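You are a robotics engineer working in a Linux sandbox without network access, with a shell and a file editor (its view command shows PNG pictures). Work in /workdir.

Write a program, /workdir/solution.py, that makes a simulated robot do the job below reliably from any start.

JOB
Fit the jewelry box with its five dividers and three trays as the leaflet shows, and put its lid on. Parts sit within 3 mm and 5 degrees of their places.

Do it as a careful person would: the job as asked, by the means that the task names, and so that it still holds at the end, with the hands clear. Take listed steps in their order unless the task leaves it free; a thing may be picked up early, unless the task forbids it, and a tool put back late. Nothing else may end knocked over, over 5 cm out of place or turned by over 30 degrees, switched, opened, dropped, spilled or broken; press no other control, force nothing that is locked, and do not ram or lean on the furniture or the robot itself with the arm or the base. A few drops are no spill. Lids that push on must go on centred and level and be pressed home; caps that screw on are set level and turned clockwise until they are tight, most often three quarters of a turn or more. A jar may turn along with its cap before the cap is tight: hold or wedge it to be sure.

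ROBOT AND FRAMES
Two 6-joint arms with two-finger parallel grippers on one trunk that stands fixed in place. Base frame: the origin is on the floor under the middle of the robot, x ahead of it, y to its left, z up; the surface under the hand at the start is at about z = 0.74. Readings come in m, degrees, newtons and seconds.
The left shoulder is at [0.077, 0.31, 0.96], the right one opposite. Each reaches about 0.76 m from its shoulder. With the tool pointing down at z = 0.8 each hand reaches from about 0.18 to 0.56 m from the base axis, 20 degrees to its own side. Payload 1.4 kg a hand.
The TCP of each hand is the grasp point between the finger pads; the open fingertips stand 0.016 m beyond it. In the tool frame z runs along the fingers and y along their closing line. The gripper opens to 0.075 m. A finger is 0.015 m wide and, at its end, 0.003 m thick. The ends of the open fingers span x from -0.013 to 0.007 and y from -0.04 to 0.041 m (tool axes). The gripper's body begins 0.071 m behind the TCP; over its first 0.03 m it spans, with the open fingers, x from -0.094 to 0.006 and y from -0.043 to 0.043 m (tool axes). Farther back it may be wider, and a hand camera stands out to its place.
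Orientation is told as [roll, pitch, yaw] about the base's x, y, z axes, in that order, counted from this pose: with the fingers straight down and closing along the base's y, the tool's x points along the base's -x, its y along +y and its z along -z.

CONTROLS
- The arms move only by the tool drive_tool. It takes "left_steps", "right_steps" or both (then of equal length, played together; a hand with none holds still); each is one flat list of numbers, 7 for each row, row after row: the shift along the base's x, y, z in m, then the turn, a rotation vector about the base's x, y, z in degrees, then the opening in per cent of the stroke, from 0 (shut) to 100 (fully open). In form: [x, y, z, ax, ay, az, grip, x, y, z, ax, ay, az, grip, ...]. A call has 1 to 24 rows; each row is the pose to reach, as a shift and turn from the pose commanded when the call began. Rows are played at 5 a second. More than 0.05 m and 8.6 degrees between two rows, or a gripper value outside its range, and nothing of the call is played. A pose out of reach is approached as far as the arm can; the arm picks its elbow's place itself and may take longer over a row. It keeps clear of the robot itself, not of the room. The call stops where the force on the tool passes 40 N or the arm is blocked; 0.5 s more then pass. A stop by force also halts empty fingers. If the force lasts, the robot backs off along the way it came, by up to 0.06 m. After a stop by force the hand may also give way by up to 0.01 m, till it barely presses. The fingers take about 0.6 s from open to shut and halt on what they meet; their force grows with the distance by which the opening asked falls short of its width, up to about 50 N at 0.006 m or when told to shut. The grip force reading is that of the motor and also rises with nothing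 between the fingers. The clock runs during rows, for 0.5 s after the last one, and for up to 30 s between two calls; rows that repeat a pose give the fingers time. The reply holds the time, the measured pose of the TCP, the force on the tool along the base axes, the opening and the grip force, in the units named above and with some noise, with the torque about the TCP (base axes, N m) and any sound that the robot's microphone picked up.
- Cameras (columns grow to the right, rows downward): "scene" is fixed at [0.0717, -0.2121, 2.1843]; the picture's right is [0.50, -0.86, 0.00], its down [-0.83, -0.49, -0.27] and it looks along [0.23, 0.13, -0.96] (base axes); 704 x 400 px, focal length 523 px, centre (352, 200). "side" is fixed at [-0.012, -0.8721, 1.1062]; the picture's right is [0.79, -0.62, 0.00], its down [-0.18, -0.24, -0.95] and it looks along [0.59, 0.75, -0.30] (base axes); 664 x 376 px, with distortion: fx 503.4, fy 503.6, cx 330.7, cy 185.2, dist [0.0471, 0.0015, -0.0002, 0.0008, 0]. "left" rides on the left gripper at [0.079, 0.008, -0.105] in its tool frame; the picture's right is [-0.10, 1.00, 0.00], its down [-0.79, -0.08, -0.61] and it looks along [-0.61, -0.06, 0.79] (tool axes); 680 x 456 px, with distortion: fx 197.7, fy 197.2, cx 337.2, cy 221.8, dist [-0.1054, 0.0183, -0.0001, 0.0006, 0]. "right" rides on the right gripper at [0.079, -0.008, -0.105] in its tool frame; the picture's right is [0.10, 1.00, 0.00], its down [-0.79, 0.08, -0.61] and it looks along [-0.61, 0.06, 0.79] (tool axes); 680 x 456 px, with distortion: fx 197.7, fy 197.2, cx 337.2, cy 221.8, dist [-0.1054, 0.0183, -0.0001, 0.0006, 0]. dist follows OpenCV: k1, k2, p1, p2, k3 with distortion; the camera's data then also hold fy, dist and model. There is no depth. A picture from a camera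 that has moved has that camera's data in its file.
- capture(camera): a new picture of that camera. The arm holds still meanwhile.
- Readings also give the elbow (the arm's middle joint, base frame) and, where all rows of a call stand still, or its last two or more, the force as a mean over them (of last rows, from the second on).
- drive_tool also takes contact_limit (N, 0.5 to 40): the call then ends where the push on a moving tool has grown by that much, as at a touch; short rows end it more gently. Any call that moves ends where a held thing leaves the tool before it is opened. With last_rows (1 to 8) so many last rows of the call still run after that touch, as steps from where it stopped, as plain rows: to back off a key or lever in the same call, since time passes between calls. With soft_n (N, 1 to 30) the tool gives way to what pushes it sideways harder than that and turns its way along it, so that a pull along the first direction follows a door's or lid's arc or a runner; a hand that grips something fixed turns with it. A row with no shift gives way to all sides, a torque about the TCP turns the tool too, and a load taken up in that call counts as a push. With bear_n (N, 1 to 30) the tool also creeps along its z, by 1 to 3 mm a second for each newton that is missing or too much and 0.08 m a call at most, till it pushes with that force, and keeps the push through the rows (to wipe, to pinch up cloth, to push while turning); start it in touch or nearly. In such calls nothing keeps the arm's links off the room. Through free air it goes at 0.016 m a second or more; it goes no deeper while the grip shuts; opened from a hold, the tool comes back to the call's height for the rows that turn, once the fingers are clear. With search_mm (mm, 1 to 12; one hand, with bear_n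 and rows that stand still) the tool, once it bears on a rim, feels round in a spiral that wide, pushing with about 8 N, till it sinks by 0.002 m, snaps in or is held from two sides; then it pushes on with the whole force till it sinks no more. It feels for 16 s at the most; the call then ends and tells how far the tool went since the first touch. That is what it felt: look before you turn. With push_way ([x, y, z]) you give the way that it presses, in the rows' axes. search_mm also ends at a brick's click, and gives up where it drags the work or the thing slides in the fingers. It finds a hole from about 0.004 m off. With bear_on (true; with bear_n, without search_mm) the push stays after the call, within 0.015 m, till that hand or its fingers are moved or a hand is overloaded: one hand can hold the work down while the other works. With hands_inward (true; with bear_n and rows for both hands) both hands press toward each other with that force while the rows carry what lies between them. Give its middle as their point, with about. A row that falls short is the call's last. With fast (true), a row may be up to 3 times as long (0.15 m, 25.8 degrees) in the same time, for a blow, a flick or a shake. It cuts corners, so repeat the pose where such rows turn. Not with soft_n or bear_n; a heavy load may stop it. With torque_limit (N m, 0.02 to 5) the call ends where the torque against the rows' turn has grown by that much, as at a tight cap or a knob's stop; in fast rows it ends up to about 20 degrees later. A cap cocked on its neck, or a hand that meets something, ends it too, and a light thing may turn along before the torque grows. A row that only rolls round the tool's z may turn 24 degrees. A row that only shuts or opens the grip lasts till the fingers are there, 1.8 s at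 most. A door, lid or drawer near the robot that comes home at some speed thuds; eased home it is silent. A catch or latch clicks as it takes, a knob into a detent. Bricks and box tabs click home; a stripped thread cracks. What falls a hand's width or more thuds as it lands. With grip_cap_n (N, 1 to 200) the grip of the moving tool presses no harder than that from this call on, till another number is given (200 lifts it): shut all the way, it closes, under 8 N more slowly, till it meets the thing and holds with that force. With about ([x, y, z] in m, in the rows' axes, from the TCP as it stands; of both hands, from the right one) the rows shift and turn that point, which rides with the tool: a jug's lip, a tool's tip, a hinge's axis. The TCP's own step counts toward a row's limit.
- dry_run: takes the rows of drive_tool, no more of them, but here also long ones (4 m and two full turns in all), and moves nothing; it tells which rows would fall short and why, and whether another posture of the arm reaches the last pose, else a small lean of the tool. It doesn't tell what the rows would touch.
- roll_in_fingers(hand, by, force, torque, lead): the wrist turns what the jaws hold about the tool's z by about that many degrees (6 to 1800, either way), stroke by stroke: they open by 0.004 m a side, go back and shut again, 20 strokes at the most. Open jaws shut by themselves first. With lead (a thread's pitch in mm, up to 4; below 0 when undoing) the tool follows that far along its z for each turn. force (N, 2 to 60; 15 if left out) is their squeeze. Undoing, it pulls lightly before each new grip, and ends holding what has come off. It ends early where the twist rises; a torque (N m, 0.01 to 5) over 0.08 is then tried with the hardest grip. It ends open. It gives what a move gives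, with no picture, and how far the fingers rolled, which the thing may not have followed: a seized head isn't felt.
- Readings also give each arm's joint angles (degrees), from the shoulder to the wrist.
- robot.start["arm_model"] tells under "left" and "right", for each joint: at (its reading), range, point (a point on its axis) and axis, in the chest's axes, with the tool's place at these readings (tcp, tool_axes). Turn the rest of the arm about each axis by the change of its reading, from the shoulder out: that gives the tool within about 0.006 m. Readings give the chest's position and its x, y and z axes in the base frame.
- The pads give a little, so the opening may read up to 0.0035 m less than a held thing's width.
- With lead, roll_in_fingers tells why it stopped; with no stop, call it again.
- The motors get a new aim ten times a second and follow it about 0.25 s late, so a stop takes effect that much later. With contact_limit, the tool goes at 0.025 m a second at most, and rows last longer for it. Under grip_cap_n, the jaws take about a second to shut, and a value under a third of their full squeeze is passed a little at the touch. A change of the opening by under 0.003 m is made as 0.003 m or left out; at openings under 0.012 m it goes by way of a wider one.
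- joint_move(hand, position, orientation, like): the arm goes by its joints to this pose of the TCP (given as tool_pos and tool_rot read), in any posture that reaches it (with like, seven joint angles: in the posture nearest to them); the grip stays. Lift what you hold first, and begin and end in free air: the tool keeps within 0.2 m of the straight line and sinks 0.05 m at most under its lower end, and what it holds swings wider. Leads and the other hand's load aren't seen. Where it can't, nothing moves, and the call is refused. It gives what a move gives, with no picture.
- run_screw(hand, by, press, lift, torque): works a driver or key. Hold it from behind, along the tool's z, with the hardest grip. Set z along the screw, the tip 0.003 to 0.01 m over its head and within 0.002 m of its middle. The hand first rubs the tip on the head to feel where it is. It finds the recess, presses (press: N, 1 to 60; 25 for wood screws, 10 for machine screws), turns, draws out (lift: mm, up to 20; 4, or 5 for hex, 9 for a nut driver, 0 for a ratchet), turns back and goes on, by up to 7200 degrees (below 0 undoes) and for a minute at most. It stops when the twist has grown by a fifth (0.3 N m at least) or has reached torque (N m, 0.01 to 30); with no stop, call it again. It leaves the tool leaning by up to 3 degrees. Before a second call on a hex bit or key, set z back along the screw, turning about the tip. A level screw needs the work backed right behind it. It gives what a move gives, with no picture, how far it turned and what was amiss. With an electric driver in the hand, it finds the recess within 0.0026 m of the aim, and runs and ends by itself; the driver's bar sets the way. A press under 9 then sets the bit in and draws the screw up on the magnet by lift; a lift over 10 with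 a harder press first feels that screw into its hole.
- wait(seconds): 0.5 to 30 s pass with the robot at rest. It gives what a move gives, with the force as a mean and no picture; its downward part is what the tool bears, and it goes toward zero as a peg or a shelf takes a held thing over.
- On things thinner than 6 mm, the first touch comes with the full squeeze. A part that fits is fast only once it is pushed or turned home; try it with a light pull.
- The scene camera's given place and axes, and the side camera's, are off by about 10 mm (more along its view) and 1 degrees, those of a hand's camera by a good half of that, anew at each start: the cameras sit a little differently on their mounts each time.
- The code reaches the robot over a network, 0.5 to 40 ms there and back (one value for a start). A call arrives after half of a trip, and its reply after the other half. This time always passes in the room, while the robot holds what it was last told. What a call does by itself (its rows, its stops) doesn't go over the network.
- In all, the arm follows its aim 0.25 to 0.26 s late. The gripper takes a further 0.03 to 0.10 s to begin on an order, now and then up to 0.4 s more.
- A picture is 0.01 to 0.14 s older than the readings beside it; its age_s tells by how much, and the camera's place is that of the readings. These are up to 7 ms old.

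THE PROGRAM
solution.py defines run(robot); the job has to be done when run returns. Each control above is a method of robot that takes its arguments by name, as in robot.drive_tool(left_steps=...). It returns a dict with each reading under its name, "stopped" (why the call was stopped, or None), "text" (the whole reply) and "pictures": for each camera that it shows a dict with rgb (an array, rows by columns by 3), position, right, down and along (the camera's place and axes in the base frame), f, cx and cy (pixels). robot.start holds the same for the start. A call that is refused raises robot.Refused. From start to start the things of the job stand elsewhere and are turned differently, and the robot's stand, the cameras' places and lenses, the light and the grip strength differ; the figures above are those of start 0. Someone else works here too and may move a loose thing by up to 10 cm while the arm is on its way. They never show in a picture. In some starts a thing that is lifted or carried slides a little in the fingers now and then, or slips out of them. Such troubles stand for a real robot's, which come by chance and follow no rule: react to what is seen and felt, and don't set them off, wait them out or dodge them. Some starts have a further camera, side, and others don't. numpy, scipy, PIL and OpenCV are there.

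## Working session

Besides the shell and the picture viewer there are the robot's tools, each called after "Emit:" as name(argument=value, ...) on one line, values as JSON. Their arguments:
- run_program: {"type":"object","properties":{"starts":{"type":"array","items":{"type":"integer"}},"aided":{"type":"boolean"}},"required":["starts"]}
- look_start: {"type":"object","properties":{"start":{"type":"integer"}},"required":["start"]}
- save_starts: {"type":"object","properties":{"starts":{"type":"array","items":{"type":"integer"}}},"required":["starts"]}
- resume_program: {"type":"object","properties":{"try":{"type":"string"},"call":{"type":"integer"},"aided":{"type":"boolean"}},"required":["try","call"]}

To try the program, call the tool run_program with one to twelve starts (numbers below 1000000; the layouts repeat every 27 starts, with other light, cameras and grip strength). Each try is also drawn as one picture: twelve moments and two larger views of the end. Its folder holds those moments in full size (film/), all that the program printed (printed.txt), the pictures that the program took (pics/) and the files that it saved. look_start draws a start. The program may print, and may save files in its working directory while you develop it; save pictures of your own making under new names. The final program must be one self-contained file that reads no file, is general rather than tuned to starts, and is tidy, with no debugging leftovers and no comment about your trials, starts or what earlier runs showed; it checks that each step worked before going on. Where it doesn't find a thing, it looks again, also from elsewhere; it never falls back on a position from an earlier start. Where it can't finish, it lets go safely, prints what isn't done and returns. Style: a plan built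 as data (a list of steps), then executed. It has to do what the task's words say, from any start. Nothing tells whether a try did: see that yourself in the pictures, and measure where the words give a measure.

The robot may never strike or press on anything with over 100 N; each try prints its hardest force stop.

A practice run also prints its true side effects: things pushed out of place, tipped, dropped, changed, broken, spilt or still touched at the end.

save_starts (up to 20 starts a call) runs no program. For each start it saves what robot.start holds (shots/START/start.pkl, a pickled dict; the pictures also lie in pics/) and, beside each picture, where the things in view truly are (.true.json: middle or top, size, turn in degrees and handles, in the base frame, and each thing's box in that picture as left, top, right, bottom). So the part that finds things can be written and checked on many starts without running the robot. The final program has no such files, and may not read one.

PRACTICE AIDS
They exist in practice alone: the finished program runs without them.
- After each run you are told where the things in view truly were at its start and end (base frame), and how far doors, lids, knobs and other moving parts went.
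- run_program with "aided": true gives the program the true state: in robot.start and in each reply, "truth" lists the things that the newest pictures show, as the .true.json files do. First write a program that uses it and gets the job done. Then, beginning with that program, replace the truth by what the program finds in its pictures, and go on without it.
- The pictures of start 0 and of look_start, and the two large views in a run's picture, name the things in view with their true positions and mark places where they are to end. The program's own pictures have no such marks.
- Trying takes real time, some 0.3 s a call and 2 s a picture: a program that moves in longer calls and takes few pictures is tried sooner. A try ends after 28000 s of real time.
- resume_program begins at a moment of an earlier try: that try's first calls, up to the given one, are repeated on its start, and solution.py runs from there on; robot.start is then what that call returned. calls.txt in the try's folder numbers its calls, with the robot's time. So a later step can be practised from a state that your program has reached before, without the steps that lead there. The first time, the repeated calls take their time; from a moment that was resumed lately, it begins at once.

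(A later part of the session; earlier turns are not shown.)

```bash
cd /workdir; cat src/c_vision.py src/d_spot.py
```

```text
# ---------------------------------------------------------------- what is known

class Frame:
    """A pose, given in that of a parent frame or in the base frame."""

    def __init__(self, local=np.eye(4), parent=None):
        self.local, self.parent = local, parent

    @property
    def T(self):
        return self.parent.T @ self.local if self.parent else self.local

    def chain(self):
        return [self] + (self.parent.chain() if self.parent else [])


class Belief:
    """The joint uncertainty of frames, each about its own axes."""

    def __init__(self):
        self.slots, self.P = {}, np.zeros((0, 0))

    def reset(self, frame, sigma):
        if frame not in self.slots:
            self.slots[frame] = slice(len(self.P), len(self.P) + 6)
            self.P = np.pad(self.P, (0, 6))
        self.P[self.slots[frame]] = self.P[:, self.slots[frame]] = 0
        self.loosen(frame, sigma)

    def put(self, frame, T, parent, sigma):
        frame.local, frame.parent = inv(parent.T) @ T if parent else T, parent
        self.reset(frame, sigma)

    def loosen(self, frame, sigma, about=None):
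        """Add doubt about the frame's own axes, or about those of another pose."""
        root = np.diag(sigma) if about is None else carry_over(inv(frame.T) @ about) * sigma
        self.P[self.slots[frame], self.slots[frame]] += root @ root.T

    def lever(self, frame, seen_from):
        """How the errors of all frames move one frame as seen from another."""
        A = np.zeros((6, len(self.P)))
        for sign, chain in ((1, frame.chain()), (-1, seen_from.chain())):
            for link in filter(self.slots.get, chain):
                A[:, self.slots[link]] += sign * carry_over(inv(frame.T) @ link.T)
        return A

    def doubt(self, frame, seen_from):
        A = self.lever(frame, seen_from)
        return A @ self.P @ A.T + np.diag(spread(0.2, 0.2, 0.2, 0.15, 0.15, 0.15) ** 2)

    def learn(self, frame, seen_from, seen, information):
        """Take in the best estimate of one frame's pose in another, and the information behind it."""
        A, S = self.lever(frame, seen_from), self.doubt(frame, seen_from)
        own, before = A @ self.P @ A.T + 1e-12 * np.eye(6), inv(seen_from.T) @ frame.T
        goal = before @ as_pose(own @ np.linalg.solve(S, as_step(inv(before) @ seen)))
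        for _ in range(3):
            rest = as_step(inv(frame.T) @ seen_from.T @ goal)
            change = self.P @ A.T @ np.linalg.solve(own, rest)
            for link, slot in self.slots.items():
                link.local = link.local @ as_pose(change[slot])
        self.P -= self.P @ A.T @ np.linalg.solve(information @ S + np.eye(6), information) @ A @ self.P
        self.P = (self.P + self.P.T) / 2


# ---------------------------------------------------------------- pictures

FEATURES = np.array([[1 / 3, 1 / 3, 1 / 3], [1, 0, -1], [-0.5, 1, -0.5]], np.float32)
FEATURE_WEIGHTS = np.array([1, 1.3, 1.3], np.float32)
DARK = 0.004


def sample(image, pixels, mode=cv2.INTER_LINEAR):
    pixels = np.ascontiguousarray(pixels, np.float32)
    return cv2.remap(image, pixels, None, mode, borderMode=cv2.BORDER_REPLICATE)


class View:
    """A picture with its lens, the frame of its camera and the pixels that no gripper covers."""

    def __init__(self, picture, camera):
        self.camera, self.height, self.width = camera, *picture["rgb"].shape[:2]
        self.focal = np.array([picture["f"], picture.get("fy", picture["f"])])
        self.centre = np.array([picture["cx"], picture["cy"]]) - 0.5
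        self.dist = picture.get("dist", np.zeros(5))
        self.light = cv2.GaussianBlur((picture["rgb"].astype(np.float32) / 255) ** 2.2, (0, 0), 0.6)
        self.features = np.log(self.light + DARK) @ FEATURES.T
        self.free = np.zeros((self.height, self.width), np.uint8)
        self.free[4:-4, 4:-4] = 1
        smooth = cv2.GaussianBlur(self.features * FEATURE_WEIGHTS, (0, 0), 1.0)
        slopes = np.dstack([cv2.Sobel(smooth, cv2.CV_32F, *d) / 8 for d in ((1, 0), (0, 1))])
        self.slopes = slopes / (np.linalg.norm(slopes, axis=2, keepdims=True) + 0.08)

    def pixels(self, points):
        """Where points of the camera's frame show."""
        depth = np.maximum(points[..., 2], 1e-3)
        x, y = points[..., 0] / depth, points[..., 1] / depth
        k1, k2, p1, p2, k3 = self.dist
        r = np.minimum(x * x + y * y, 9)
        gain = 1 + r * (k1 + r * (k2 + r * k3))
        bent = [x * gain + 2 * p1 * x * y + p2 * (r + 2 * x * x), y * gain + p1 * (r + 2 * y * y) + 2 * p2 * x * y]
        return np.stack(bent, -1) * self.focal + self.centre

    def shows(self, pixels):
        column, row = np.moveaxis(np.clip(np.rint(pixels), 0, [self.width - 1, self.height - 1]).astype(int), -1, 0)
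        return self.free[row, column] > 0

    def cover(self, shape, M):
        """Mark the pixels behind a shape whose pose in the camera's frame is M."""
        mask = np.zeros_like(self.free)
        for lo, hi in zip(shape.lo, shape.hi):
            points = apply(M, np.array(list(itertools.product(*np.linspace(lo, hi, 4).T))))
            pixels = self.pixels(points[points[:, 2] > 0.01])
            if len(pixels) > 2:
                cv2.fillConvexPoly(mask, cv2.convexHull(np.rint(pixels).astype(np.int32)), 1)
        self.free[cv2.dilate(mask, np.ones((5, 5))) > 0] = 0

    def motion(self, M, points):
        """The pixels of a body's points, and how they move with the six freedoms of its pose M."""
        pixels = self.pixels(apply(M, points))
        slide = np.stack([self.pixels(apply(M, points + 1e-5 * axis)) - pixels for axis in np.eye(3)], -1) / 1e-5
        return pixels, np.concatenate([slide, np.cross(points[:, None], slide)], -1)


@dataclass
class Edges:
    """Edge samples of a body, with the step of colour that is expected along each one's way across."""
    points: np.ndarray
    along: np.ndarray
    across: np.ndarray
    contrast: np.ndarray

    def pick(self, which):
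        return Edges(self.points[which], self.along[which], self.across[which], self.contrast[which])

    def project(self, view, M):
        pixels, motion = view.motion(M, self.points)
        along, across = (np.einsum("nij,nj->ni", motion[..., :3], way) for way in (self.along, self.across))
        normals = unit(along[:, ::-1] * [-1, 1])
        return pixels, normals * np.sign((normals * across).sum(1))[:, None], motion


def visible_edges(view, shape, T, bodies):
    """The edges of a shape that stand clear in a view of the bodies, a list of (shape, pose)."""
    eye, points = view.camera.T[:3, 3], apply(T, shape.points)
    sight = unit(points - eye)
    keep = view.shows(view.pixels(apply(inv(view.camera.T), points))) & (sight @ view.camera.T[:3, 2] > 0.35)
    keep &= abs((sight * (shape.along @ T[:3, :3].T)).sum(1)) < 0.96
    keep = np.flatnonzero(keep)
    sight, distance = sight[keep], np.linalg.norm(points[keep] - eye, axis=1)
    across = unit(np.cross(sight, shape.along[keep] @ T[:3, :3].T))
    rays = (sight + np.multiply.outer([-2.2, -0.02, 0.02, 2.2], across) / view.focal[0]).reshape(-1, 3)
    reach = np.where(rays[:, 2] < -1e-3, (TABLE - 1e-3 - eye[2]) / np.minimum(rays[:, 2], -1e-3), np.inf)
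    paint, upright = np.zeros((2, len(rays)), int)
    for body, pose_of_body in bodies:
        hit = body.cast(pose_of_body, eye, rays)
        nearer = hit[0] < reach
        reach[nearer], paint[nearer], upright[nearer] = (part[nearer] for part in hit)
    reach, paint, colour = reach.reshape(4, -1), paint.reshape(4, -1), COLOURS[paint, upright].reshape(4, -1, 3)
    contrast = (colour[2] - colour[1]) * FEATURE_WEIGHTS
    clear = (abs(reach[1:3].min(0) - distance) < 1.5 * MM) & (paint != PAINT["robot"]).all(0)
    clear &= np.linalg.norm(contrast, axis=1) > 0.5
    clear &= np.linalg.norm(colour[[0, 3]] - colour[[1, 2]], axis=2).max(0) < 0.5
    return Edges(shape.points[keep], shape.along[keep], across @ T[:3, :3], unit(contrast)).pick(clear)


def guesses(view, edges, M, doubt, count=4):
    """A few unlike poses around M at which the picture's slopes agree with the edges."""
    random = np.random.default_rng(0)
    edges = edges.pick(random.permutation(len(edges.points))[:130])
    pixels, normals, motion = edges.project(view, M)
    pattern = (normals[:, :, None] * edges.contrast[:, None]).reshape(-1, 6).astype(np.float32)
    root = np.linalg.cholesky(doubt)
    motion = motion.reshape(-1, 6) @ root
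    sizes, ways = np.linalg.svd(motion / len(pixels) ** 0.5, full_matrices=False)[1:]
    slopes = (view.slopes * view.free[..., None]).reshape(-1, 6)
    trials = random.normal(0, 1.3, (int(np.clip(60 * np.prod(np.maximum(sizes / 1.3, 1)), 200, 12000)), 6))
    for blur in (2.5, 1.5, 0.8, 0):
        spots = np.rint(pixels + (trials @ ways @ motion.T).reshape(len(trials), -1, 2)).astype(int)
        index = spots[..., 1].clip(0, view.height - 1) * view.width + spots[..., 0].clip(0, view.width - 1)
        scores = np.einsum("tnc,nc->t", slopes[index], pattern) / len(pixels) - 0.004 * (trials ** 2).sum(1)
        best, trials = [], trials[np.argsort(-scores)]
        while len(trials) and len(best) < (24 if blur else count):
            best.append(trials[0])
            trials = trials[np.linalg.norm((trials - trials[0]) * sizes, axis=1) > 2.5]
        noise = random.normal(0, 1, (60, len(best), 6)) * np.minimum(0.6 * blur / (sizes + 1e-9), 0.7)
        trials = np.concatenate([best, (best + noise).reshape(-1, 6)])
    return [M @ as_pose(root @ ways.T @ trial) for trial in best]


def edge_offsets(view, edges, pixels, normals, reach):
    """For each sample the distance along its normal to the likeliest edge, and a weight for it."""
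    steps = np.arange(-reach - 1, reach + 1.1, 0.5)
    line = pixels[:, None] + steps[:, None] * normals[:, None]
    aside = (normals[:, ::-1] * [-0.8, 0.8])[:, None]
    light = sum(sample(view.light, line + k * aside, cv2.INTER_CUBIC) for k in (-1, 0, 1)).clip(0) / 3 + DARK
    mix = ((edges.contrast * FEATURE_WEIGHTS) @ FEATURES)[:, None]
    strength = ((np.log(light[:, 2:]) - np.log(light[:, :-2])) * mix).sum(2)[:, 1:-1]
    slope = ((light[:, 2:] - light[:, :-2]) / light.mean(1, keepdims=True) * mix).sum(2)
    before, here, after, steps = slope[:, :-2], slope[:, 1:-1], slope[:, 2:], steps[2:-2]
    peaks = (here >= before) & (here > after) & (strength > 0.06)
    score = peaks * np.sqrt(abs(strength)) * np.exp(-0.5 * (steps / (0.6 * reach)) ** 2)
    at = np.arange(len(pixels)), score.argmax(1)
    bend = np.minimum(before[at] - 2 * here[at] + after[at], -1e-9)
    offsets = steps[at[1]] + np.clip(0.25 * (before[at] - after[at]) / bend, -0.5, 0.5)
    return offsets, peaks[at] * np.minimum(strength[at] / 0.25, 1) * view.shows(pixels)


def adjust(M, expected, doubt, rows, misses, weights):
    """One step of least squares on a pose; gives the pose and the information in the measurements."""
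    information, prior = rows.T @ (rows * weights[:, None]), np.linalg.inv(doubt)
    pull = rows.T @ (weights * misses) - prior @ as_step(inv(expected) @ M)
    return M @ as_pose(np.linalg.solve(information + prior, pull)), information


@dataclass
class Fit:
    M: np.ndarray
    information: np.ndarray
    agreement: float
    surprise: float


def refine(view, edges, M, expected, doubt):
    for reach in (3.5, 3, 2.5, 2, 2, 1.5, 1.5):
        pixels, normals, motion = edges.project(view, M)
        offsets, weights = edge_offsets(view, edges, pixels, normals, reach)
        rows = np.einsum("ni,nij->nj", normals, motion)
        weights = weights / (1 + (offsets / (0.33 * reach)) ** 2) / max(1, len(offsets) / 100)
        M, information = adjust(M, expected, doubt, rows, offsets, weights)
    away = as_step(inv(expected) @ M)
    agreement = ((weights > 0) & (abs(offsets) < 0.8)).sum() / max(view.shows(pixels).sum(), 0.7 * len(pixels))
    return Fit(M, information, agreement, away @ np.linalg.solve(doubt, away))


def fit_edges(view, edges, expected, doubt):
    fits = [refine(view, edges, M, expected, doubt) for M in guesses(view, edges, expected, doubt)]
    return max(fits, key=lambda fit: fit.agreement - 0.004 * fit.surprise)


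def finger_edges(width):
    points, along, across = [], [], []
    for (corners, outward), side in itertools.product(FINGER_OUTLINE, (-1, 1)):
        corners = (np.array(corners) * MM + [0, width / 2, 0]) * [1, side, 1]
        for a, b in zip(corners, corners[1:]):
            count = max(1, int(np.linalg.norm(b - a) / (2.5 * MM)))
            points += [a + (b - a) * (k + 0.5) / count for k in range(count)]
            along += [unit(b - a)] * count
            across += [np.multiply(outward, [1, side, 1])] * count
    return Edges(*map(np.array, (points, along, across, [(1.0, 0, 0)] * len(points))))


def camera_pose(picture):
    axes = np.array([picture["right"], picture["down"], picture["along"]], float).T
    return pose(picture["position"], Rotation.from_matrix(axes).as_matrix())


def camera_mount(picture, tool, width):
    """The pose of a hand's camera in its tool frame, corrected by where the open fingers show."""
    told = inv(tool) @ camera_pose(picture)
    root = carry_over(told) * spread(5, 5, 5, 0.2, 0.2, 0.2)
    fit = fit_edges(View(picture, None), finger_edges(width), inv(told), root @ root.T)
    return inv(fit.M), fit.agreement


# ---------------------------------------------------------------- finding things from afar

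CELL = 2.5 * MM
WORKSPACE = np.array([[0.17, -0.74], [0.86, 0.74]])

# How surfaces look from above against the table: least and greatest lightness, warmth and greenness.
LOOKS = {
    "dark wood": ((-4, 0.4, -0.6), (-0.4, 1.9, 0.05)),
    "pale wood": ((0.38, -0.15, -0.35), (2.2, 0.9, 0.2)),
    "red wood": ((-1.5, 0.6, -1.2), (0.8, 2.6, 0.5)),
    "red": ((-3, 1.0, -2.5), (-0.4, 3.5, -0.65)),
    "green": ((-3, -1.0, 0.4), (-0.3, 0.6, 2.5)),
    "blue": ((-3, -3.5, -1.6), (-0.3, -1.05, -0.2)),
    "board": ((-1.5, -1.1, -0.2), (0.6, -0.26, 0.22)),
    "table": ((-1.5, -0.22, -0.2), (0.6, 0.2, 0.2)),
    "wood": ((-4, 0.35, -2.5), (1.5, 3.5, 0.5)),
}


def patch(length, width, x=0, y=0):
    return x, y, length, width


# Pattern of each kind of thing: (look, weight, patch, hole in the patch), and the height at which it is drawn.
PATTERNS = {
    "box": (0.035, [("dark wood", 0.5, patch(204, 144), patch(180, 120)), ("wood", 0.5, patch(180, 120), None),
                    ("dark wood", -0.9, patch(250, 190), patch(208, 148))]),
    "lid": (0.020, [("pale wood", 0.7, patch(196, 136), patch(80, 40)), ("dark wood", 0.3, patch(50, 12), None),
                    ("pale wood", -0.7, patch(230, 170), patch(208, 148)), ("pale wood", -0.3, patch(50, 12), None)]),
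    "board": (0.009, [("board", 1, patch(280, 320), patch(230, 270)), ("table", -1, patch(280, 320), patch(230, 270)),
                      ("board", -1, patch(320, 360), patch(282, 322))]),
    **{colour: (0.014, [(colour, 0.4, patch(44, 44, 0, 28), None), (colour, 0.4, patch(44, 44, 0, -28), None),
                        ("red wood", 0.2, patch(60, 118), patch(50, 108)),
                        (colour, -0.8, patch(84, 142), patch(62, 120))])
       for colour in ("red", "green", "blue")},
    **{kind: (0.034, [("pale wood", 1, patch(length, 6), None),
                      ("pale wood", -0.7, patch(length, 44), patch(length, 24)),
                      ("pale wood", -0.6, patch(length + 56, 8), patch(length + 8, 8))])
       for kind, length in (("long", 182), ("short", 122))},
}
ENOUGH = {"board": 0.2, "lid": 0.48, "long": 0.5, "short": 0.62}


def plan_view(view, height, region=WORKSPACE):
    """The picture's features laid onto a level plane, and where the picture shows that plane."""
    x, y = np.meshgrid(*(np.arange(a, b, CELL) for a, b in region.T), indexing="ij")
    points = apply(inv(view.camera.T), np.dstack([x, y, np.full_like(x, TABLE + height)]))
    pixels = view.pixels(points)
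    return sample(view.features, pixels), view.shows(pixels) & (unit(points)[..., 2] > 0.35)


def table_colour(view):
    features, shown = plan_view(view, 0, np.array([[0.2, -0.55], [0.7, 0.55]]))
    return np.median(features[shown], axis=0)


def likeness(features, look):
    low, high = np.array(LOOKS[look], np.float32)
    return (np.minimum(features - low, high - features) / np.float32([0.5, 0.4, 0.25]) + 0.5).clip(0, 1).prod(-1)


def stencil(area, hole, yaw, half):
    x, y = np.mgrid[-half:half + 1, -half:half + 1] * CELL / MM
    cos, sin = np.cos(yaw * DEG), np.sin(yaw * DEG)
    u, v = x * cos + y * sin, y * cos - x * sin

    def inside(cx, cy, length, width):
        return (np.minimum(length / 2 - abs(u - cx), width / 2 - abs(v - cy)) * MM / CELL + 0.5).clip(0, 1)
    mask = inside(*area) * (1 - inside(*hole) if hole else 1)
    return (mask / mask.sum()).astype(np.float32)


def spot(view, white, pattern, region=WORKSPACE, count=1):
    """The best matches of a pattern in a view: (score, level pose at the pattern's height)."""
    height, parts = pattern
    features, shown = plan_view(view, height, region)
    maps = {look: likeness(features - white, look) * shown.astype(np.float32) for look, *_ in parts}
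    half = int(max(np.hypot(area[2], area[3]) for _, _, area, _ in parts) / 2 * MM / CELL) + 1
    yaws = np.arange(0, 180, 4.0)
    scores = np.array([sum(cv2.filter2D(maps[look], -1, sum(weight * stencil(area, hole, yaw, half)
                                                            for name, weight, area, hole in parts if name == look),
                                        borderType=cv2.BORDER_CONSTANT) for look in maps) for yaw in yaws])
    found, best = [], scores.max(0)
    for _ in range(count):
        i, j = np.unravel_index(best.argmax(), best.shape)
        k = scores[:, i, j].argmax()
        a, b, c = scores[[k - 1, k, (k + 1) % len(yaws)], i, j]
        yaw = yaws[k] + 2 * (a - c) / min(a - 2 * b + c, -1e-9)
        found.append((b, flat(*(region[0] + np.array([i, j]) * CELL), TABLE + height, yaw)))
        taken = stencil(patch(2 * parts[0][2][2], 2 * max(parts[0][2][3], 24)), None, yaw, 2 * half)
        mark = np.zeros_like(best)
        mark[i, j] = 1
        best[cv2.filter2D(mark, -1, taken / taken.max(), borderType=cv2.BORDER_CONSTANT) > 0.5] = -1
    return found
```

```bash
cd /workdir; cat src/e_things.py src/f_arm.py
```

```text
# ---------------------------------------------------------------- the things of the job

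@dataclass(frozen=True)
class Kind:
    name: str
    shape: Shape
    stand: float    # height of its foot above the table at the start (mm)
    slack: tuple    # doubt of that height (mm) and of its tilt about x and y (degrees)
    grips: tuple = ()   # fingertip point x, y, z (mm), the tool's yaw, the width held (mm), reluctance
    pitch: float = 0    # the forward lean of the tool that suits it best
    ledges: tuple = ()  # heights over its place (mm) at which it can catch on the way in


TRAY_GRIPS = ((0, 0, 8, 0, 5.6, 0), *((0, y, 8, 0, 3.5, 3) for y in both(56.25)),
              *((x, y, 8, 90, 3.5, 3) for x in both(27.25) for y in both(28)))
BOX_GRIPS = (*((0, y, 42, 0, 10.3, 0) for y in both(64.85)), *((x, 0, 42, 90, 10.3, 0) for x in both(94.85)))
KINDS = {kind.name: kind for kind in (
    Kind("box", box_shape(), 0, (0.5, 0.15, 0.15), BOX_GRIPS, 10),
    Kind("board", BOARD, 0, (0.5, 0.15, 0.15)),
    Kind("long", divider_shape(183, SHORT_GROOVES, (0, 13.2), (13.2, DIVIDER_HEIGHT)), 9, (0.5, 3, 0.3),
         ((0, 0, 9, 0, 5.6, 0),), 0, (54,)),
    Kind("short", divider_shape(122.6, LONG_GROOVES, (14.3, DIVIDER_HEIGHT), (0, 14.3)), 9, (0.5, 3, 0.3),
         ((0, 0, 12, 0, 5.6, 0),), 0, (54, 27.5, 13.2)),
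    *(Kind(colour, tray_shape(colour), 5, (4, 4, 6), TRAY_GRIPS, 10, (26.5, 18))
      for colour in ("red", "green", "blue")),
    Kind("lid", lid_shape(), 6, (4, 2.5, 3), ((0, 0, 19, 0, 14, 0), (0, 0, 19, 90, 55, 2)), 15, (6,)),
)}
COUNTS = {"box": 1, "board": 2, "long": 2, "short": 3, "red": 1, "green": 1, "blue": 1, "lid": 1}
ROLLS = dict.fromkeys(("long", "short"), (0, *(side * roll for roll in range(3, 25, 3) for side in (-1, 1))))


class Thing(Frame):
    """Its parent is None while it lies loose, a tool frame while held, and the box once it is put in."""

    def __init__(self, kind):
        super().__init__()
        self.kind, self.shape = kind, kind.shape
        self.located = False
        self.place = None


@dataclass
class Grasp:
    arm: "Arm"
    tool: np.ndarray    # the tool's pose in the thing's frame once it is held
    width: float
    roll: float         # how far the tool leans sideways from that pose while it takes the thing
    cost: float

    def taking(self, T):
        tips = shift(z=10 * MM)
        return T @ self.tool @ tips @ turn("x", self.roll) @ inv(tips)

    def opening(self, extra):
        return min(self.width + extra * MM, STROKE)


def grip_pose(x, y, z, yaw, pitch):
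    z += 8 * abs(np.sin(pitch * DEG))
    return flat(x * MM, y * MM, z * MM, yaw) @ turn("y", -pitch) @ DOWN @ shift(3 * MM, 0, -16 * MM)


def footprint(shape, T, step=0.012):
    """Points round the foot of a shape's bounding box."""
    (x0, y0, _), (x1, y1, _) = shape.bounds
    corners = np.array([[x0, y0, 0], [x1, y0, 0], [x1, y1, 0], [x0, y1, 0], [x0, y0, 0]])
    sides = [np.linspace(a, b, int(np.linalg.norm(b - a) / step) + 2) for a, b in zip(corners, corners[1:])]
    return apply(T, np.concatenate(sides + [np.zeros((1, 3))]))


def gap(shape, T, points):
    """The least level distance of points from a shape's bounding box (negative inside)."""
    return (abs(apply(inv(T), points)[:, :2]) - shape.bounds[1, :2]).max(1).min()


# ---------------------------------------------------------------- the arms

STROKE = 0.075
PLAY = np.array([0.14, 0.18, 0.17, 0.55, 0.55, 0.55])      # how far friction keeps each joint behind its aim
FINE = np.array([0.05, 0.06, 0.08, 0.12, 0.15, 0.2])        # joint errors not worth correcting
CARRY_HEIGHT = TABLE + 0.085
GRIPPER_BALLS = np.array([(-44, 0, -190, 45), (-44, 0, -130, 50), (-50, 0, -85, 62), (-5, 0, -85, 50), (40, 0, -120, 30),
                          (82, 0, -112, 32), (-15, 0, -40, 42), (-3, 0, 0, 22)]) * MM


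class Trouble(Exception):
    """A step did not work out."""


def arm_balls(hand, T):
    """Balls (x, y, z, radius) that enclose an arm whose tool is at T."""
    q = joints_for(hand, T)[0]
    shoulder = shift(0.06, 0.3 * SIDE[hand], 0.96) @ turn("z", -SIDE[hand] * q[0]) @ shift(x=0.02) @ turn("y", q[1])
    forearm = shoulder @ shift(z=UPPER_ARM) @ turn("y", q[2])
    centres = apply(forearm, np.linspace([-0.03, 0, 0], FOREARM, 6))
    return np.r_[np.c_[centres, np.full(6, 0.05)], np.c_[apply(T, GRIPPER_BALLS[:, :3]), GRIPPER_BALLS[:, 3]]]


def ball_gap(a, b):
    return (np.linalg.norm(a[:, None, :3] - b[:, :3], axis=2) - a[:, None, 3] - b[:, 3]).min()


class Arm:
    """One arm. Poses are true ones; `read` and `aim` are those of its motors."""

    def __init__(self, robot, hand, belief):
        self.robot, self.hand, self.belief = robot, hand, belief
        self.read = self.aim = self.reading(robot.start)
        self.width = self.opening = robot.start[f"{hand}_gripper_width"]
        self.error = Frame(pose(self.read[:3, 3]))
        self.tool = Frame(pose(R=self.read[:3, :3]), self.error)
        self.camera = Frame(parent=self.tool)
        self.sag = np.zeros(6)
        self.held = self.grasp = self.view = self.white = None
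        belief.reset(self.error, spread(5, 5, 3, 2.2, 2.2, 3))

    def reading(self, reply):
        R = Rotation.from_euler("xyz", reply[f"{self.hand}_tool_rot"], degrees=True).as_matrix()
        return pose(reply[f"{self.hand}_tool_pos"], R @ DOWN[:3, :3])

    def take_in(self, reply):
        read = self.reading(reply)
        step = between(self.read, read)
        way = np.linalg.norm(step[:3]) / 0.2 + np.linalg.norm(step[3:]) / (80 * DEG)
        self.belief.loosen(self.error, spread(2, 2, 1.5, 0.5, 0.5, 0.4) * np.sqrt(min(way, 2) + 0.01))
        self.error.local = pose(self.error.local[:3, 3] + step[:3], self.error.local[:3, :3])
        self.read, self.tool.local, self.width = read, pose(R=read[:3, :3]), reply[f"{self.hand}_gripper_width"]

    def as_read(self, T):
        return pose(T[:3, 3] - self.error.local[:3, 3] + self.read[:3, 3], self.error.local[:3, :3].T @ T[:3, :3])

    def joints(self, T):
        return joints_for(self.hand, self.as_read(T))[0]

    def margin(self, *poses):
        return min(joints_for(self.hand, self.as_read(T))[1] for T in poses)

    def play(self, aims, **options):
        """Drive through poses of the motors."""
        for first in range(0, len(aims), 24):
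            part = aims[first:first + 24]
            rows = [[*between(self.aim, T) / np.repeat([1, DEG], 3), 100 * min(self.opening / STROKE, 1)] for T in part]
            reply = self.robot.drive_tool(**{f"{self.hand}_steps": [float(v) for v in np.ravel(rows)]}, **options)
            self.take_in(reply)
            self.aim = part[-1]
            if reply["stopped"] or "out of reach" in reply["text"]:
                self.aim = self.read
                raise Trouble(f"the {self.hand} arm stopped: {reply['stopped'] or 'out of reach'}")

    def set_opening(self, opening, **options):
        self.opening = opening
        self.play([self.aim] * 3, **options)

    def sweep(self, T, pace=1.0):
        """Poses of the motors on the way to T by the joints, kept as high as its ends or the carrying height."""
        start, end = joints_for(self.hand, self.aim)[0], self.joints(T)
        fine = [tool_at(self.hand, q) for q in np.linspace(start, end, 12)]
        steps = np.array([between(a, b) for a, b in zip(fine, fine[1:])])
        rows = 11 * max(np.linalg.norm(steps[:, :3], axis=1).max() / 0.04, np.linalg.norm(steps[:, 3:], axis=1).max() / 0.13)
        times = np.linspace(0, 1, int(1.35 * rows / pace) + 3)[1:]
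        times = times - 0.3 * np.sin(2 * np.pi * times) / (2 * np.pi)
        poses = [tool_at(self.hand, start + t * (end - start)) for t in times]
        floor = min(CARRY_HEIGHT, self.lowest(self.aim), self.lowest(poses[-1]))
        return [shift(z=max(0, floor - self.lowest(P))) @ P for P in poses]

    def lowest(self, T):
        """The height of the lowest point of the gripper and of what it holds, with the tool at T."""
        points = np.array([(0, -self.width / 2, 0.017), (0, self.width / 2, 0.017), (0.1, 0, -0.092)])
        if self.held:
            points = np.r_[points, apply(self.held.local, self.held.shape.corners)]
        return apply(T, points)[:, 2].min()

    def glide(self, T, step=0.012):
        """Go straight to T."""
        self.follow(self.line(self.tool.T, T, step))

    @staticmethod
    def line(A, B, step):
        way = between(A, B)
        count = int(max(np.linalg.norm(way[:3]) / step, np.linalg.norm(way[3:]) / (4 * DEG))) + 1
        return [moved(A, way * k / count) for k in range(1, count + 1)]

    def follow(self, poses, rest=1):
        """Go through poses, each joint aimed ahead by as much as friction will hold it back."""
        now, aims = joints_for(self.hand, self.read)[0], []
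        for T in poses:
            q, margin = joints_for(self.hand, self.as_read(T))
            if margin < -1.5:
                raise Trouble(f"a pose is out of the {self.hand} arm's reach")
            moving = abs(q - now) > FINE
            lead = np.where(moving, np.sign(q - now) * PLAY, 0)
            now = np.where(moving, q, now)
            aims.append(tool_at(self.hand, np.clip(now + lead + self.sag, *JOINT_RANGE)))
        start = self.aim
        rows = [P for A, B in zip([start] + aims, aims) for P in self.line(A, B, 0.04)]
        self.play(rows + rows[-1:] * rest)

    def feel_sag(self):
        """In free air, what the joints lag by beyond their friction comes from the load."""
        lag = joints_for(self.hand, self.aim)[0] - joints_for(self.hand, self.read)[0] - self.sag
        self.sag += 0.8 * (lag - np.clip(lag, -PLAY, PLAY))

    def settle(self, T, within=1.0 * MM, reach=0.05, rounds=5):
        """Go to T in free air and correct by the readings till points within reach of the TCP are level with it."""
        for _ in range(rounds):
            self.glide(T)
            self.feel_sag()
            miss = between(self.tool.T, T)
            if np.linalg.norm(miss[:2]) + abs(miss[5]) * reach < within and abs(miss[2]) < 1.5 * within:
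                break
```

```bash
cd /workdir; cat src/g_cell.py
```

```text
# ---------------------------------------------------------------- seeing and planning

def park_pose(hand):
    return flat(0.24, 0.5 * SIDE[hand], 0.97, 20 * SIDE[hand]) @ turn("y", -10) @ DOWN


class Cell:
    """The robot and what it knows of the table."""

    def __init__(self, robot):
        self.robot, self.belief = robot, Belief()
        self.arms = [Arm(robot, hand, self.belief) for hand in SIDE]
        self.things = [Thing(KINDS[name]) for name, count in COUNTS.items() for _ in range(count)]
        self.box = self.things[0]
        self.scene = Frame(camera_pose(robot.start["pictures"]["scene"]))
        self.belief.reset(self.scene, spread(10, 10, 20, 1, 1, 1))

    def other(self, arm):
        return self.arms[arm is self.arms[0]]

    def of_kind(self, *names):
        return [thing for thing in self.things if thing.kind.name in names]

    def loose(self, *names):
        return [thing for thing in self.of_kind(*names or KINDS) if thing.located and thing.parent is None]

    def bodies(self, but=None):
        return [(thing.shape, thing.T) for thing in self.things if thing.located and thing is not but]

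    # -- pictures

    def picture(self, camera):
        return self.robot.capture(camera=camera)["pictures"][camera]

    def calibrate(self, arm):
        picture = self.robot.start["pictures"][arm.hand]
        for attempt in range(4):
            arm.camera.local, agreement = camera_mount(picture, arm.read, arm.width)
            arm.view = self.hand_view(arm, picture)
            arm.white = table_colour(arm.view)
            if agreement > 0.6:
                return
            self.travel(arm, flat(0.28, 0.25 * SIDE[arm.hand], 0.88, -20 * attempt * SIDE[arm.hand]) @ DOWN)
            picture = self.picture(arm.hand)
        raise Trouble(f"the {arm.hand} camera does not show its fingers")

    def hand_view(self, arm, picture):
        view = View(picture, arm.camera)
        view.cover(gripper_shape(arm.width, with_camera=False), inv(arm.camera.local))
        return view

    def match(self, view, arm, thing):
        """Fit a thing's edges in a hand's view: True if it is there, False if not, None if too little would show."""
        other = self.other(arm)
        bodies = self.bodies() + [(gripper_shape(other.width), other.tool.T)]
        for _ in range(2):
            edges = visible_edges(view, thing.shape, thing.T, bodies)
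            if len(edges.points) < 24:
                return None
            expected, doubt = inv(view.camera.T) @ thing.T, self.belief.doubt(thing, view.camera)
            fit = fit_edges(view, edges, expected, doubt)
            if fit.agreement < 0.55 or fit.surprise > 40:
                return False
            self.belief.learn(thing, view.camera, fit.M, fit.information)
            if np.linalg.norm(fit.M[:3, 3] - expected[:3, 3]) < 4 * MM:
                break
            bodies = self.bodies() + [(gripper_shape(other.width), other.tool.T)]
        return True

    def look(self, arm, *things):
        """Take a picture with a hand's camera and fit the things in it, in their order."""
        arm.view = self.hand_view(arm, self.picture(arm.hand))
        return {thing: self.match(arm.view, arm, thing) for thing in things}

    def sight(self, view, thing, T):
        """Take in the match of a thing's pattern at the pose T."""
        kind = thing.kind
        height = T[2, 3] - TABLE - kind.stand * MM
        yaw = yaw_of(T) if not thing.located else yaw_of(thing.T) + (yaw_of(T) - yaw_of(thing.T) + 90) % 180 - 90
        seen = flat(*T[:2, 3], TABLE + kind.stand * MM, yaw if kind.name != "box" else yaw % 180 - 180)
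        miss = between(thing.T, seen)
        if not thing.located or np.linalg.norm(miss[:2]) > 10 * MM or abs(miss[5]) > 6 * DEG:
            self.belief.put(thing, seen, None, spread(100, 100, *kind.slack, 30))
        else:
            self.belief.loosen(thing, spread(3, 3, 0, 0, 0, 2))
        thing.located = True
        ends = np.array([[-0.06, 0, height], [0.06, 0, height]])
        target = view.pixels(apply(inv(view.camera.T) @ seen, ends))
        M = expected = inv(view.camera.T) @ thing.T
        sigma = (6 if kind.name in ("box", "board") else 2.5) * MM * view.focal[0] / M[2, 3]
        for _ in range(3):
            pixels, motion = view.motion(M, ends)
            M, information = adjust(M, expected, self.belief.doubt(thing, view.camera), motion.reshape(4, 6),
                                    (target - pixels).ravel(), np.full(4, sigma ** -2))
        self.belief.learn(thing, view.camera, M, information)

    def scan(self, view, white, things):
        """Find loose things by their patterns; gives those that were not found."""
        missing, taken = [], []
        for name in COUNTS:
            wanted = [thing for thing in things if thing.kind.name == name]
            found = spot(view, white, PATTERNS[name], count=len(wanted) + 3) if wanted else []
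            found = [T for score, T in found if score > ENOUGH.get(name, 0.55) and self.is_clear(name, T, taken)]
            found = found[:len(wanted)]
            taken += [(name, T) for T in found]
            while found:
                thing, k = min(itertools.product(wanted, range(len(found))), key=lambda pair: (
                    np.linalg.norm(pair[0].T[:2, 3] - found[pair[1]][:2, 3]) if pair[0].located else 1))
                self.sight(view, thing, found.pop(k))
                wanted.remove(thing)
            missing += wanted
        return missing

    def is_clear(self, name, T, taken):
        """Whether a match is not just a part of something else."""
        if name in ("box", "board"):
            return True
        others = [(KINDS[other].shape, S) for other, S in taken if other == "long" and name == "short"]
        others += [(self.box.shape, self.box.T)] * self.box.located
        return all(gap(shape, S, T[None, :3, 3]) > 8 * MM for shape, S in others)

    def survey(self):
        """Find all loose things from above, and with the hands' cameras those that do not show there."""
        for arm in self.arms:
            self.park(arm)
        view = View(self.picture("scene"), self.scene)
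        missing = self.scan(view, table_colour(view), [thing for thing in self.things if thing.parent is None])
        for (x, y), arm in itertools.product(((0.36, 0.3), (0.36, 0.05), (0.3, 0.48)), self.arms):
            if missing and arm.held is None:
                self.travel(arm, flat(x, y * SIDE[arm.hand], 0.98, 0) @ turn("y", -10) @ DOWN)
                self.look(arm, *(thing for thing in self.loose("box", "lid") if thing not in missing))
                missing = self.scan(arm.view, arm.white, missing)
                self.park(arm)
        for thing in missing:
            thing.located = False

    # -- ways through the air

    def travel(self, arm, T):
        poses, other = arm.sweep(T, 0.7 if arm.held else 1), self.other(arm)
        if min(ball_gap(arm_balls(arm.hand, P), arm_balls(other.hand, other.read)) for P in poses) < 0.02:
            self.park(other)
        arm.play(poses + poses[-1:])

    def rise(self, arm, height=CARRY_HEIGHT, way=(0, 0, 1)):
        """Raise the hand and what it holds above a height, drawing it in where the reach asks for that."""
        up = height - arm.lowest(arm.tool.T)
        if up > 2 * MM:
            T = pose(np.divide(way, way[2]) * up) @ arm.tool.T
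            inward = unit([0.06, 0.3 * SIDE[arm.hand], T[2, 3]] - T[:3, 3])
            options = [pose(inward * back) @ T for back in np.arange(0, 0.12, 0.005)]
            arm.glide(next((P for P in options if arm.margin(P) > 2), T), 0.02)

    def park(self, arm):
        if np.linalg.norm(arm.tool.T[:3, 3] - park_pose(arm.hand)[:3, 3]) > 0.05:
            self.rise(arm)
            poses = arm.sweep(park_pose(arm.hand))
            arm.play(poses + poses[-1:])

    # -- grasps

    def room(self, T, width, but):
        """The least distance of a gripper at T from the table and from all things but one."""
        points = apply(T, gripper_points(round(width, 3)))
        gaps = [-shape.depth(apply(inv(S), points)).max() for shape, S in self.bodies(but)
                if np.linalg.norm(S[:2, 3] - T[:2, 3]) < 0.35]
        return min(gaps + [points[:, 2].min() - TABLE])

    def strain(self, arm, poses):
        """The cost of working at poses near the end of an arm's reach."""
        margin = arm.margin(*poses)
        return np.inf if margin < 2 else max(0, 9 - margin) ** 2 / 12

    def holds(self, kind):
        """The ways to hold a kind of thing: (tool pose in its frame, width, cost)."""
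        for (x, y, z, yaw, width, cost), flip, pitch in itertools.product(kind.grips, (0, 180), range(0, 51, 5)):
            yield grip_pose(x, y, z, yaw + flip, pitch), width * MM, cost + ((pitch - kind.pitch) / 15) ** 2

    def grasps(self, thing, T, arms):
        """The grasps that reach a thing at the pose T, cheapest first."""
        found = []
        for arm, (tool, width, cost) in itertools.product(arms, self.holds(thing.kind)):
            options = []
            for roll in ROLLS.get(thing.kind.name, (0, -4, 4, -8, 8)):
                grasp = Grasp(arm, tool, width, roll, cost + (roll / 6) ** 2)
                P = grasp.taking(T)
                grasp.cost += self.strain(arm, [P, P @ shift(z=-0.06)])
                options.append(grasp)
                if grasp.cost <= cost:
                    break
            found.append(min(options, key=lambda option: option.cost))
        return sorted((grasp for grasp in found if grasp.cost < np.inf), key=lambda grasp: grasp.cost)

    def can_take(self, thing, T, grasp):
        return all(self.room(grasp.taking(T) @ shift(z=-back), grasp.opening(16), thing) > 1.5 * MM for back in (0, 0.03))

    def putting(self, arm, tool, goal, rise):
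        """The cheaper of the two ways round to hold a thing at a goal: (cost, half turn)."""
        options = [(goal @ half @ tool, half) for half in (np.eye(4), turn("z", 180))]
        return min(((self.strain(arm, [P, shift(z=rise) @ P]), half) for P, half in options), key=lambda o: o[0])

    def transfer(self, thing, T, goal):
        """The best grasp by which a thing at T can be put into the box at a goal, or None."""
        best, least = None, np.inf
        for grasp in self.grasps(thing, T, self.arms):
            if grasp.cost < least:
                cost, half = self.putting(grasp.arm, grasp.tool, goal, hover_height(thing.kind))
                if (grasp.cost + cost < least and self.can_take(thing, T, grasp)
                        and self.room(goal @ half @ grasp.tool, grasp.opening(8), thing) > 0):
                    best, least = grasp, grasp.cost + cost
        if best:
            best.cost = least
        return best


def hover_height(kind):
    return (kind.ledges[0] + 25) * MM
```

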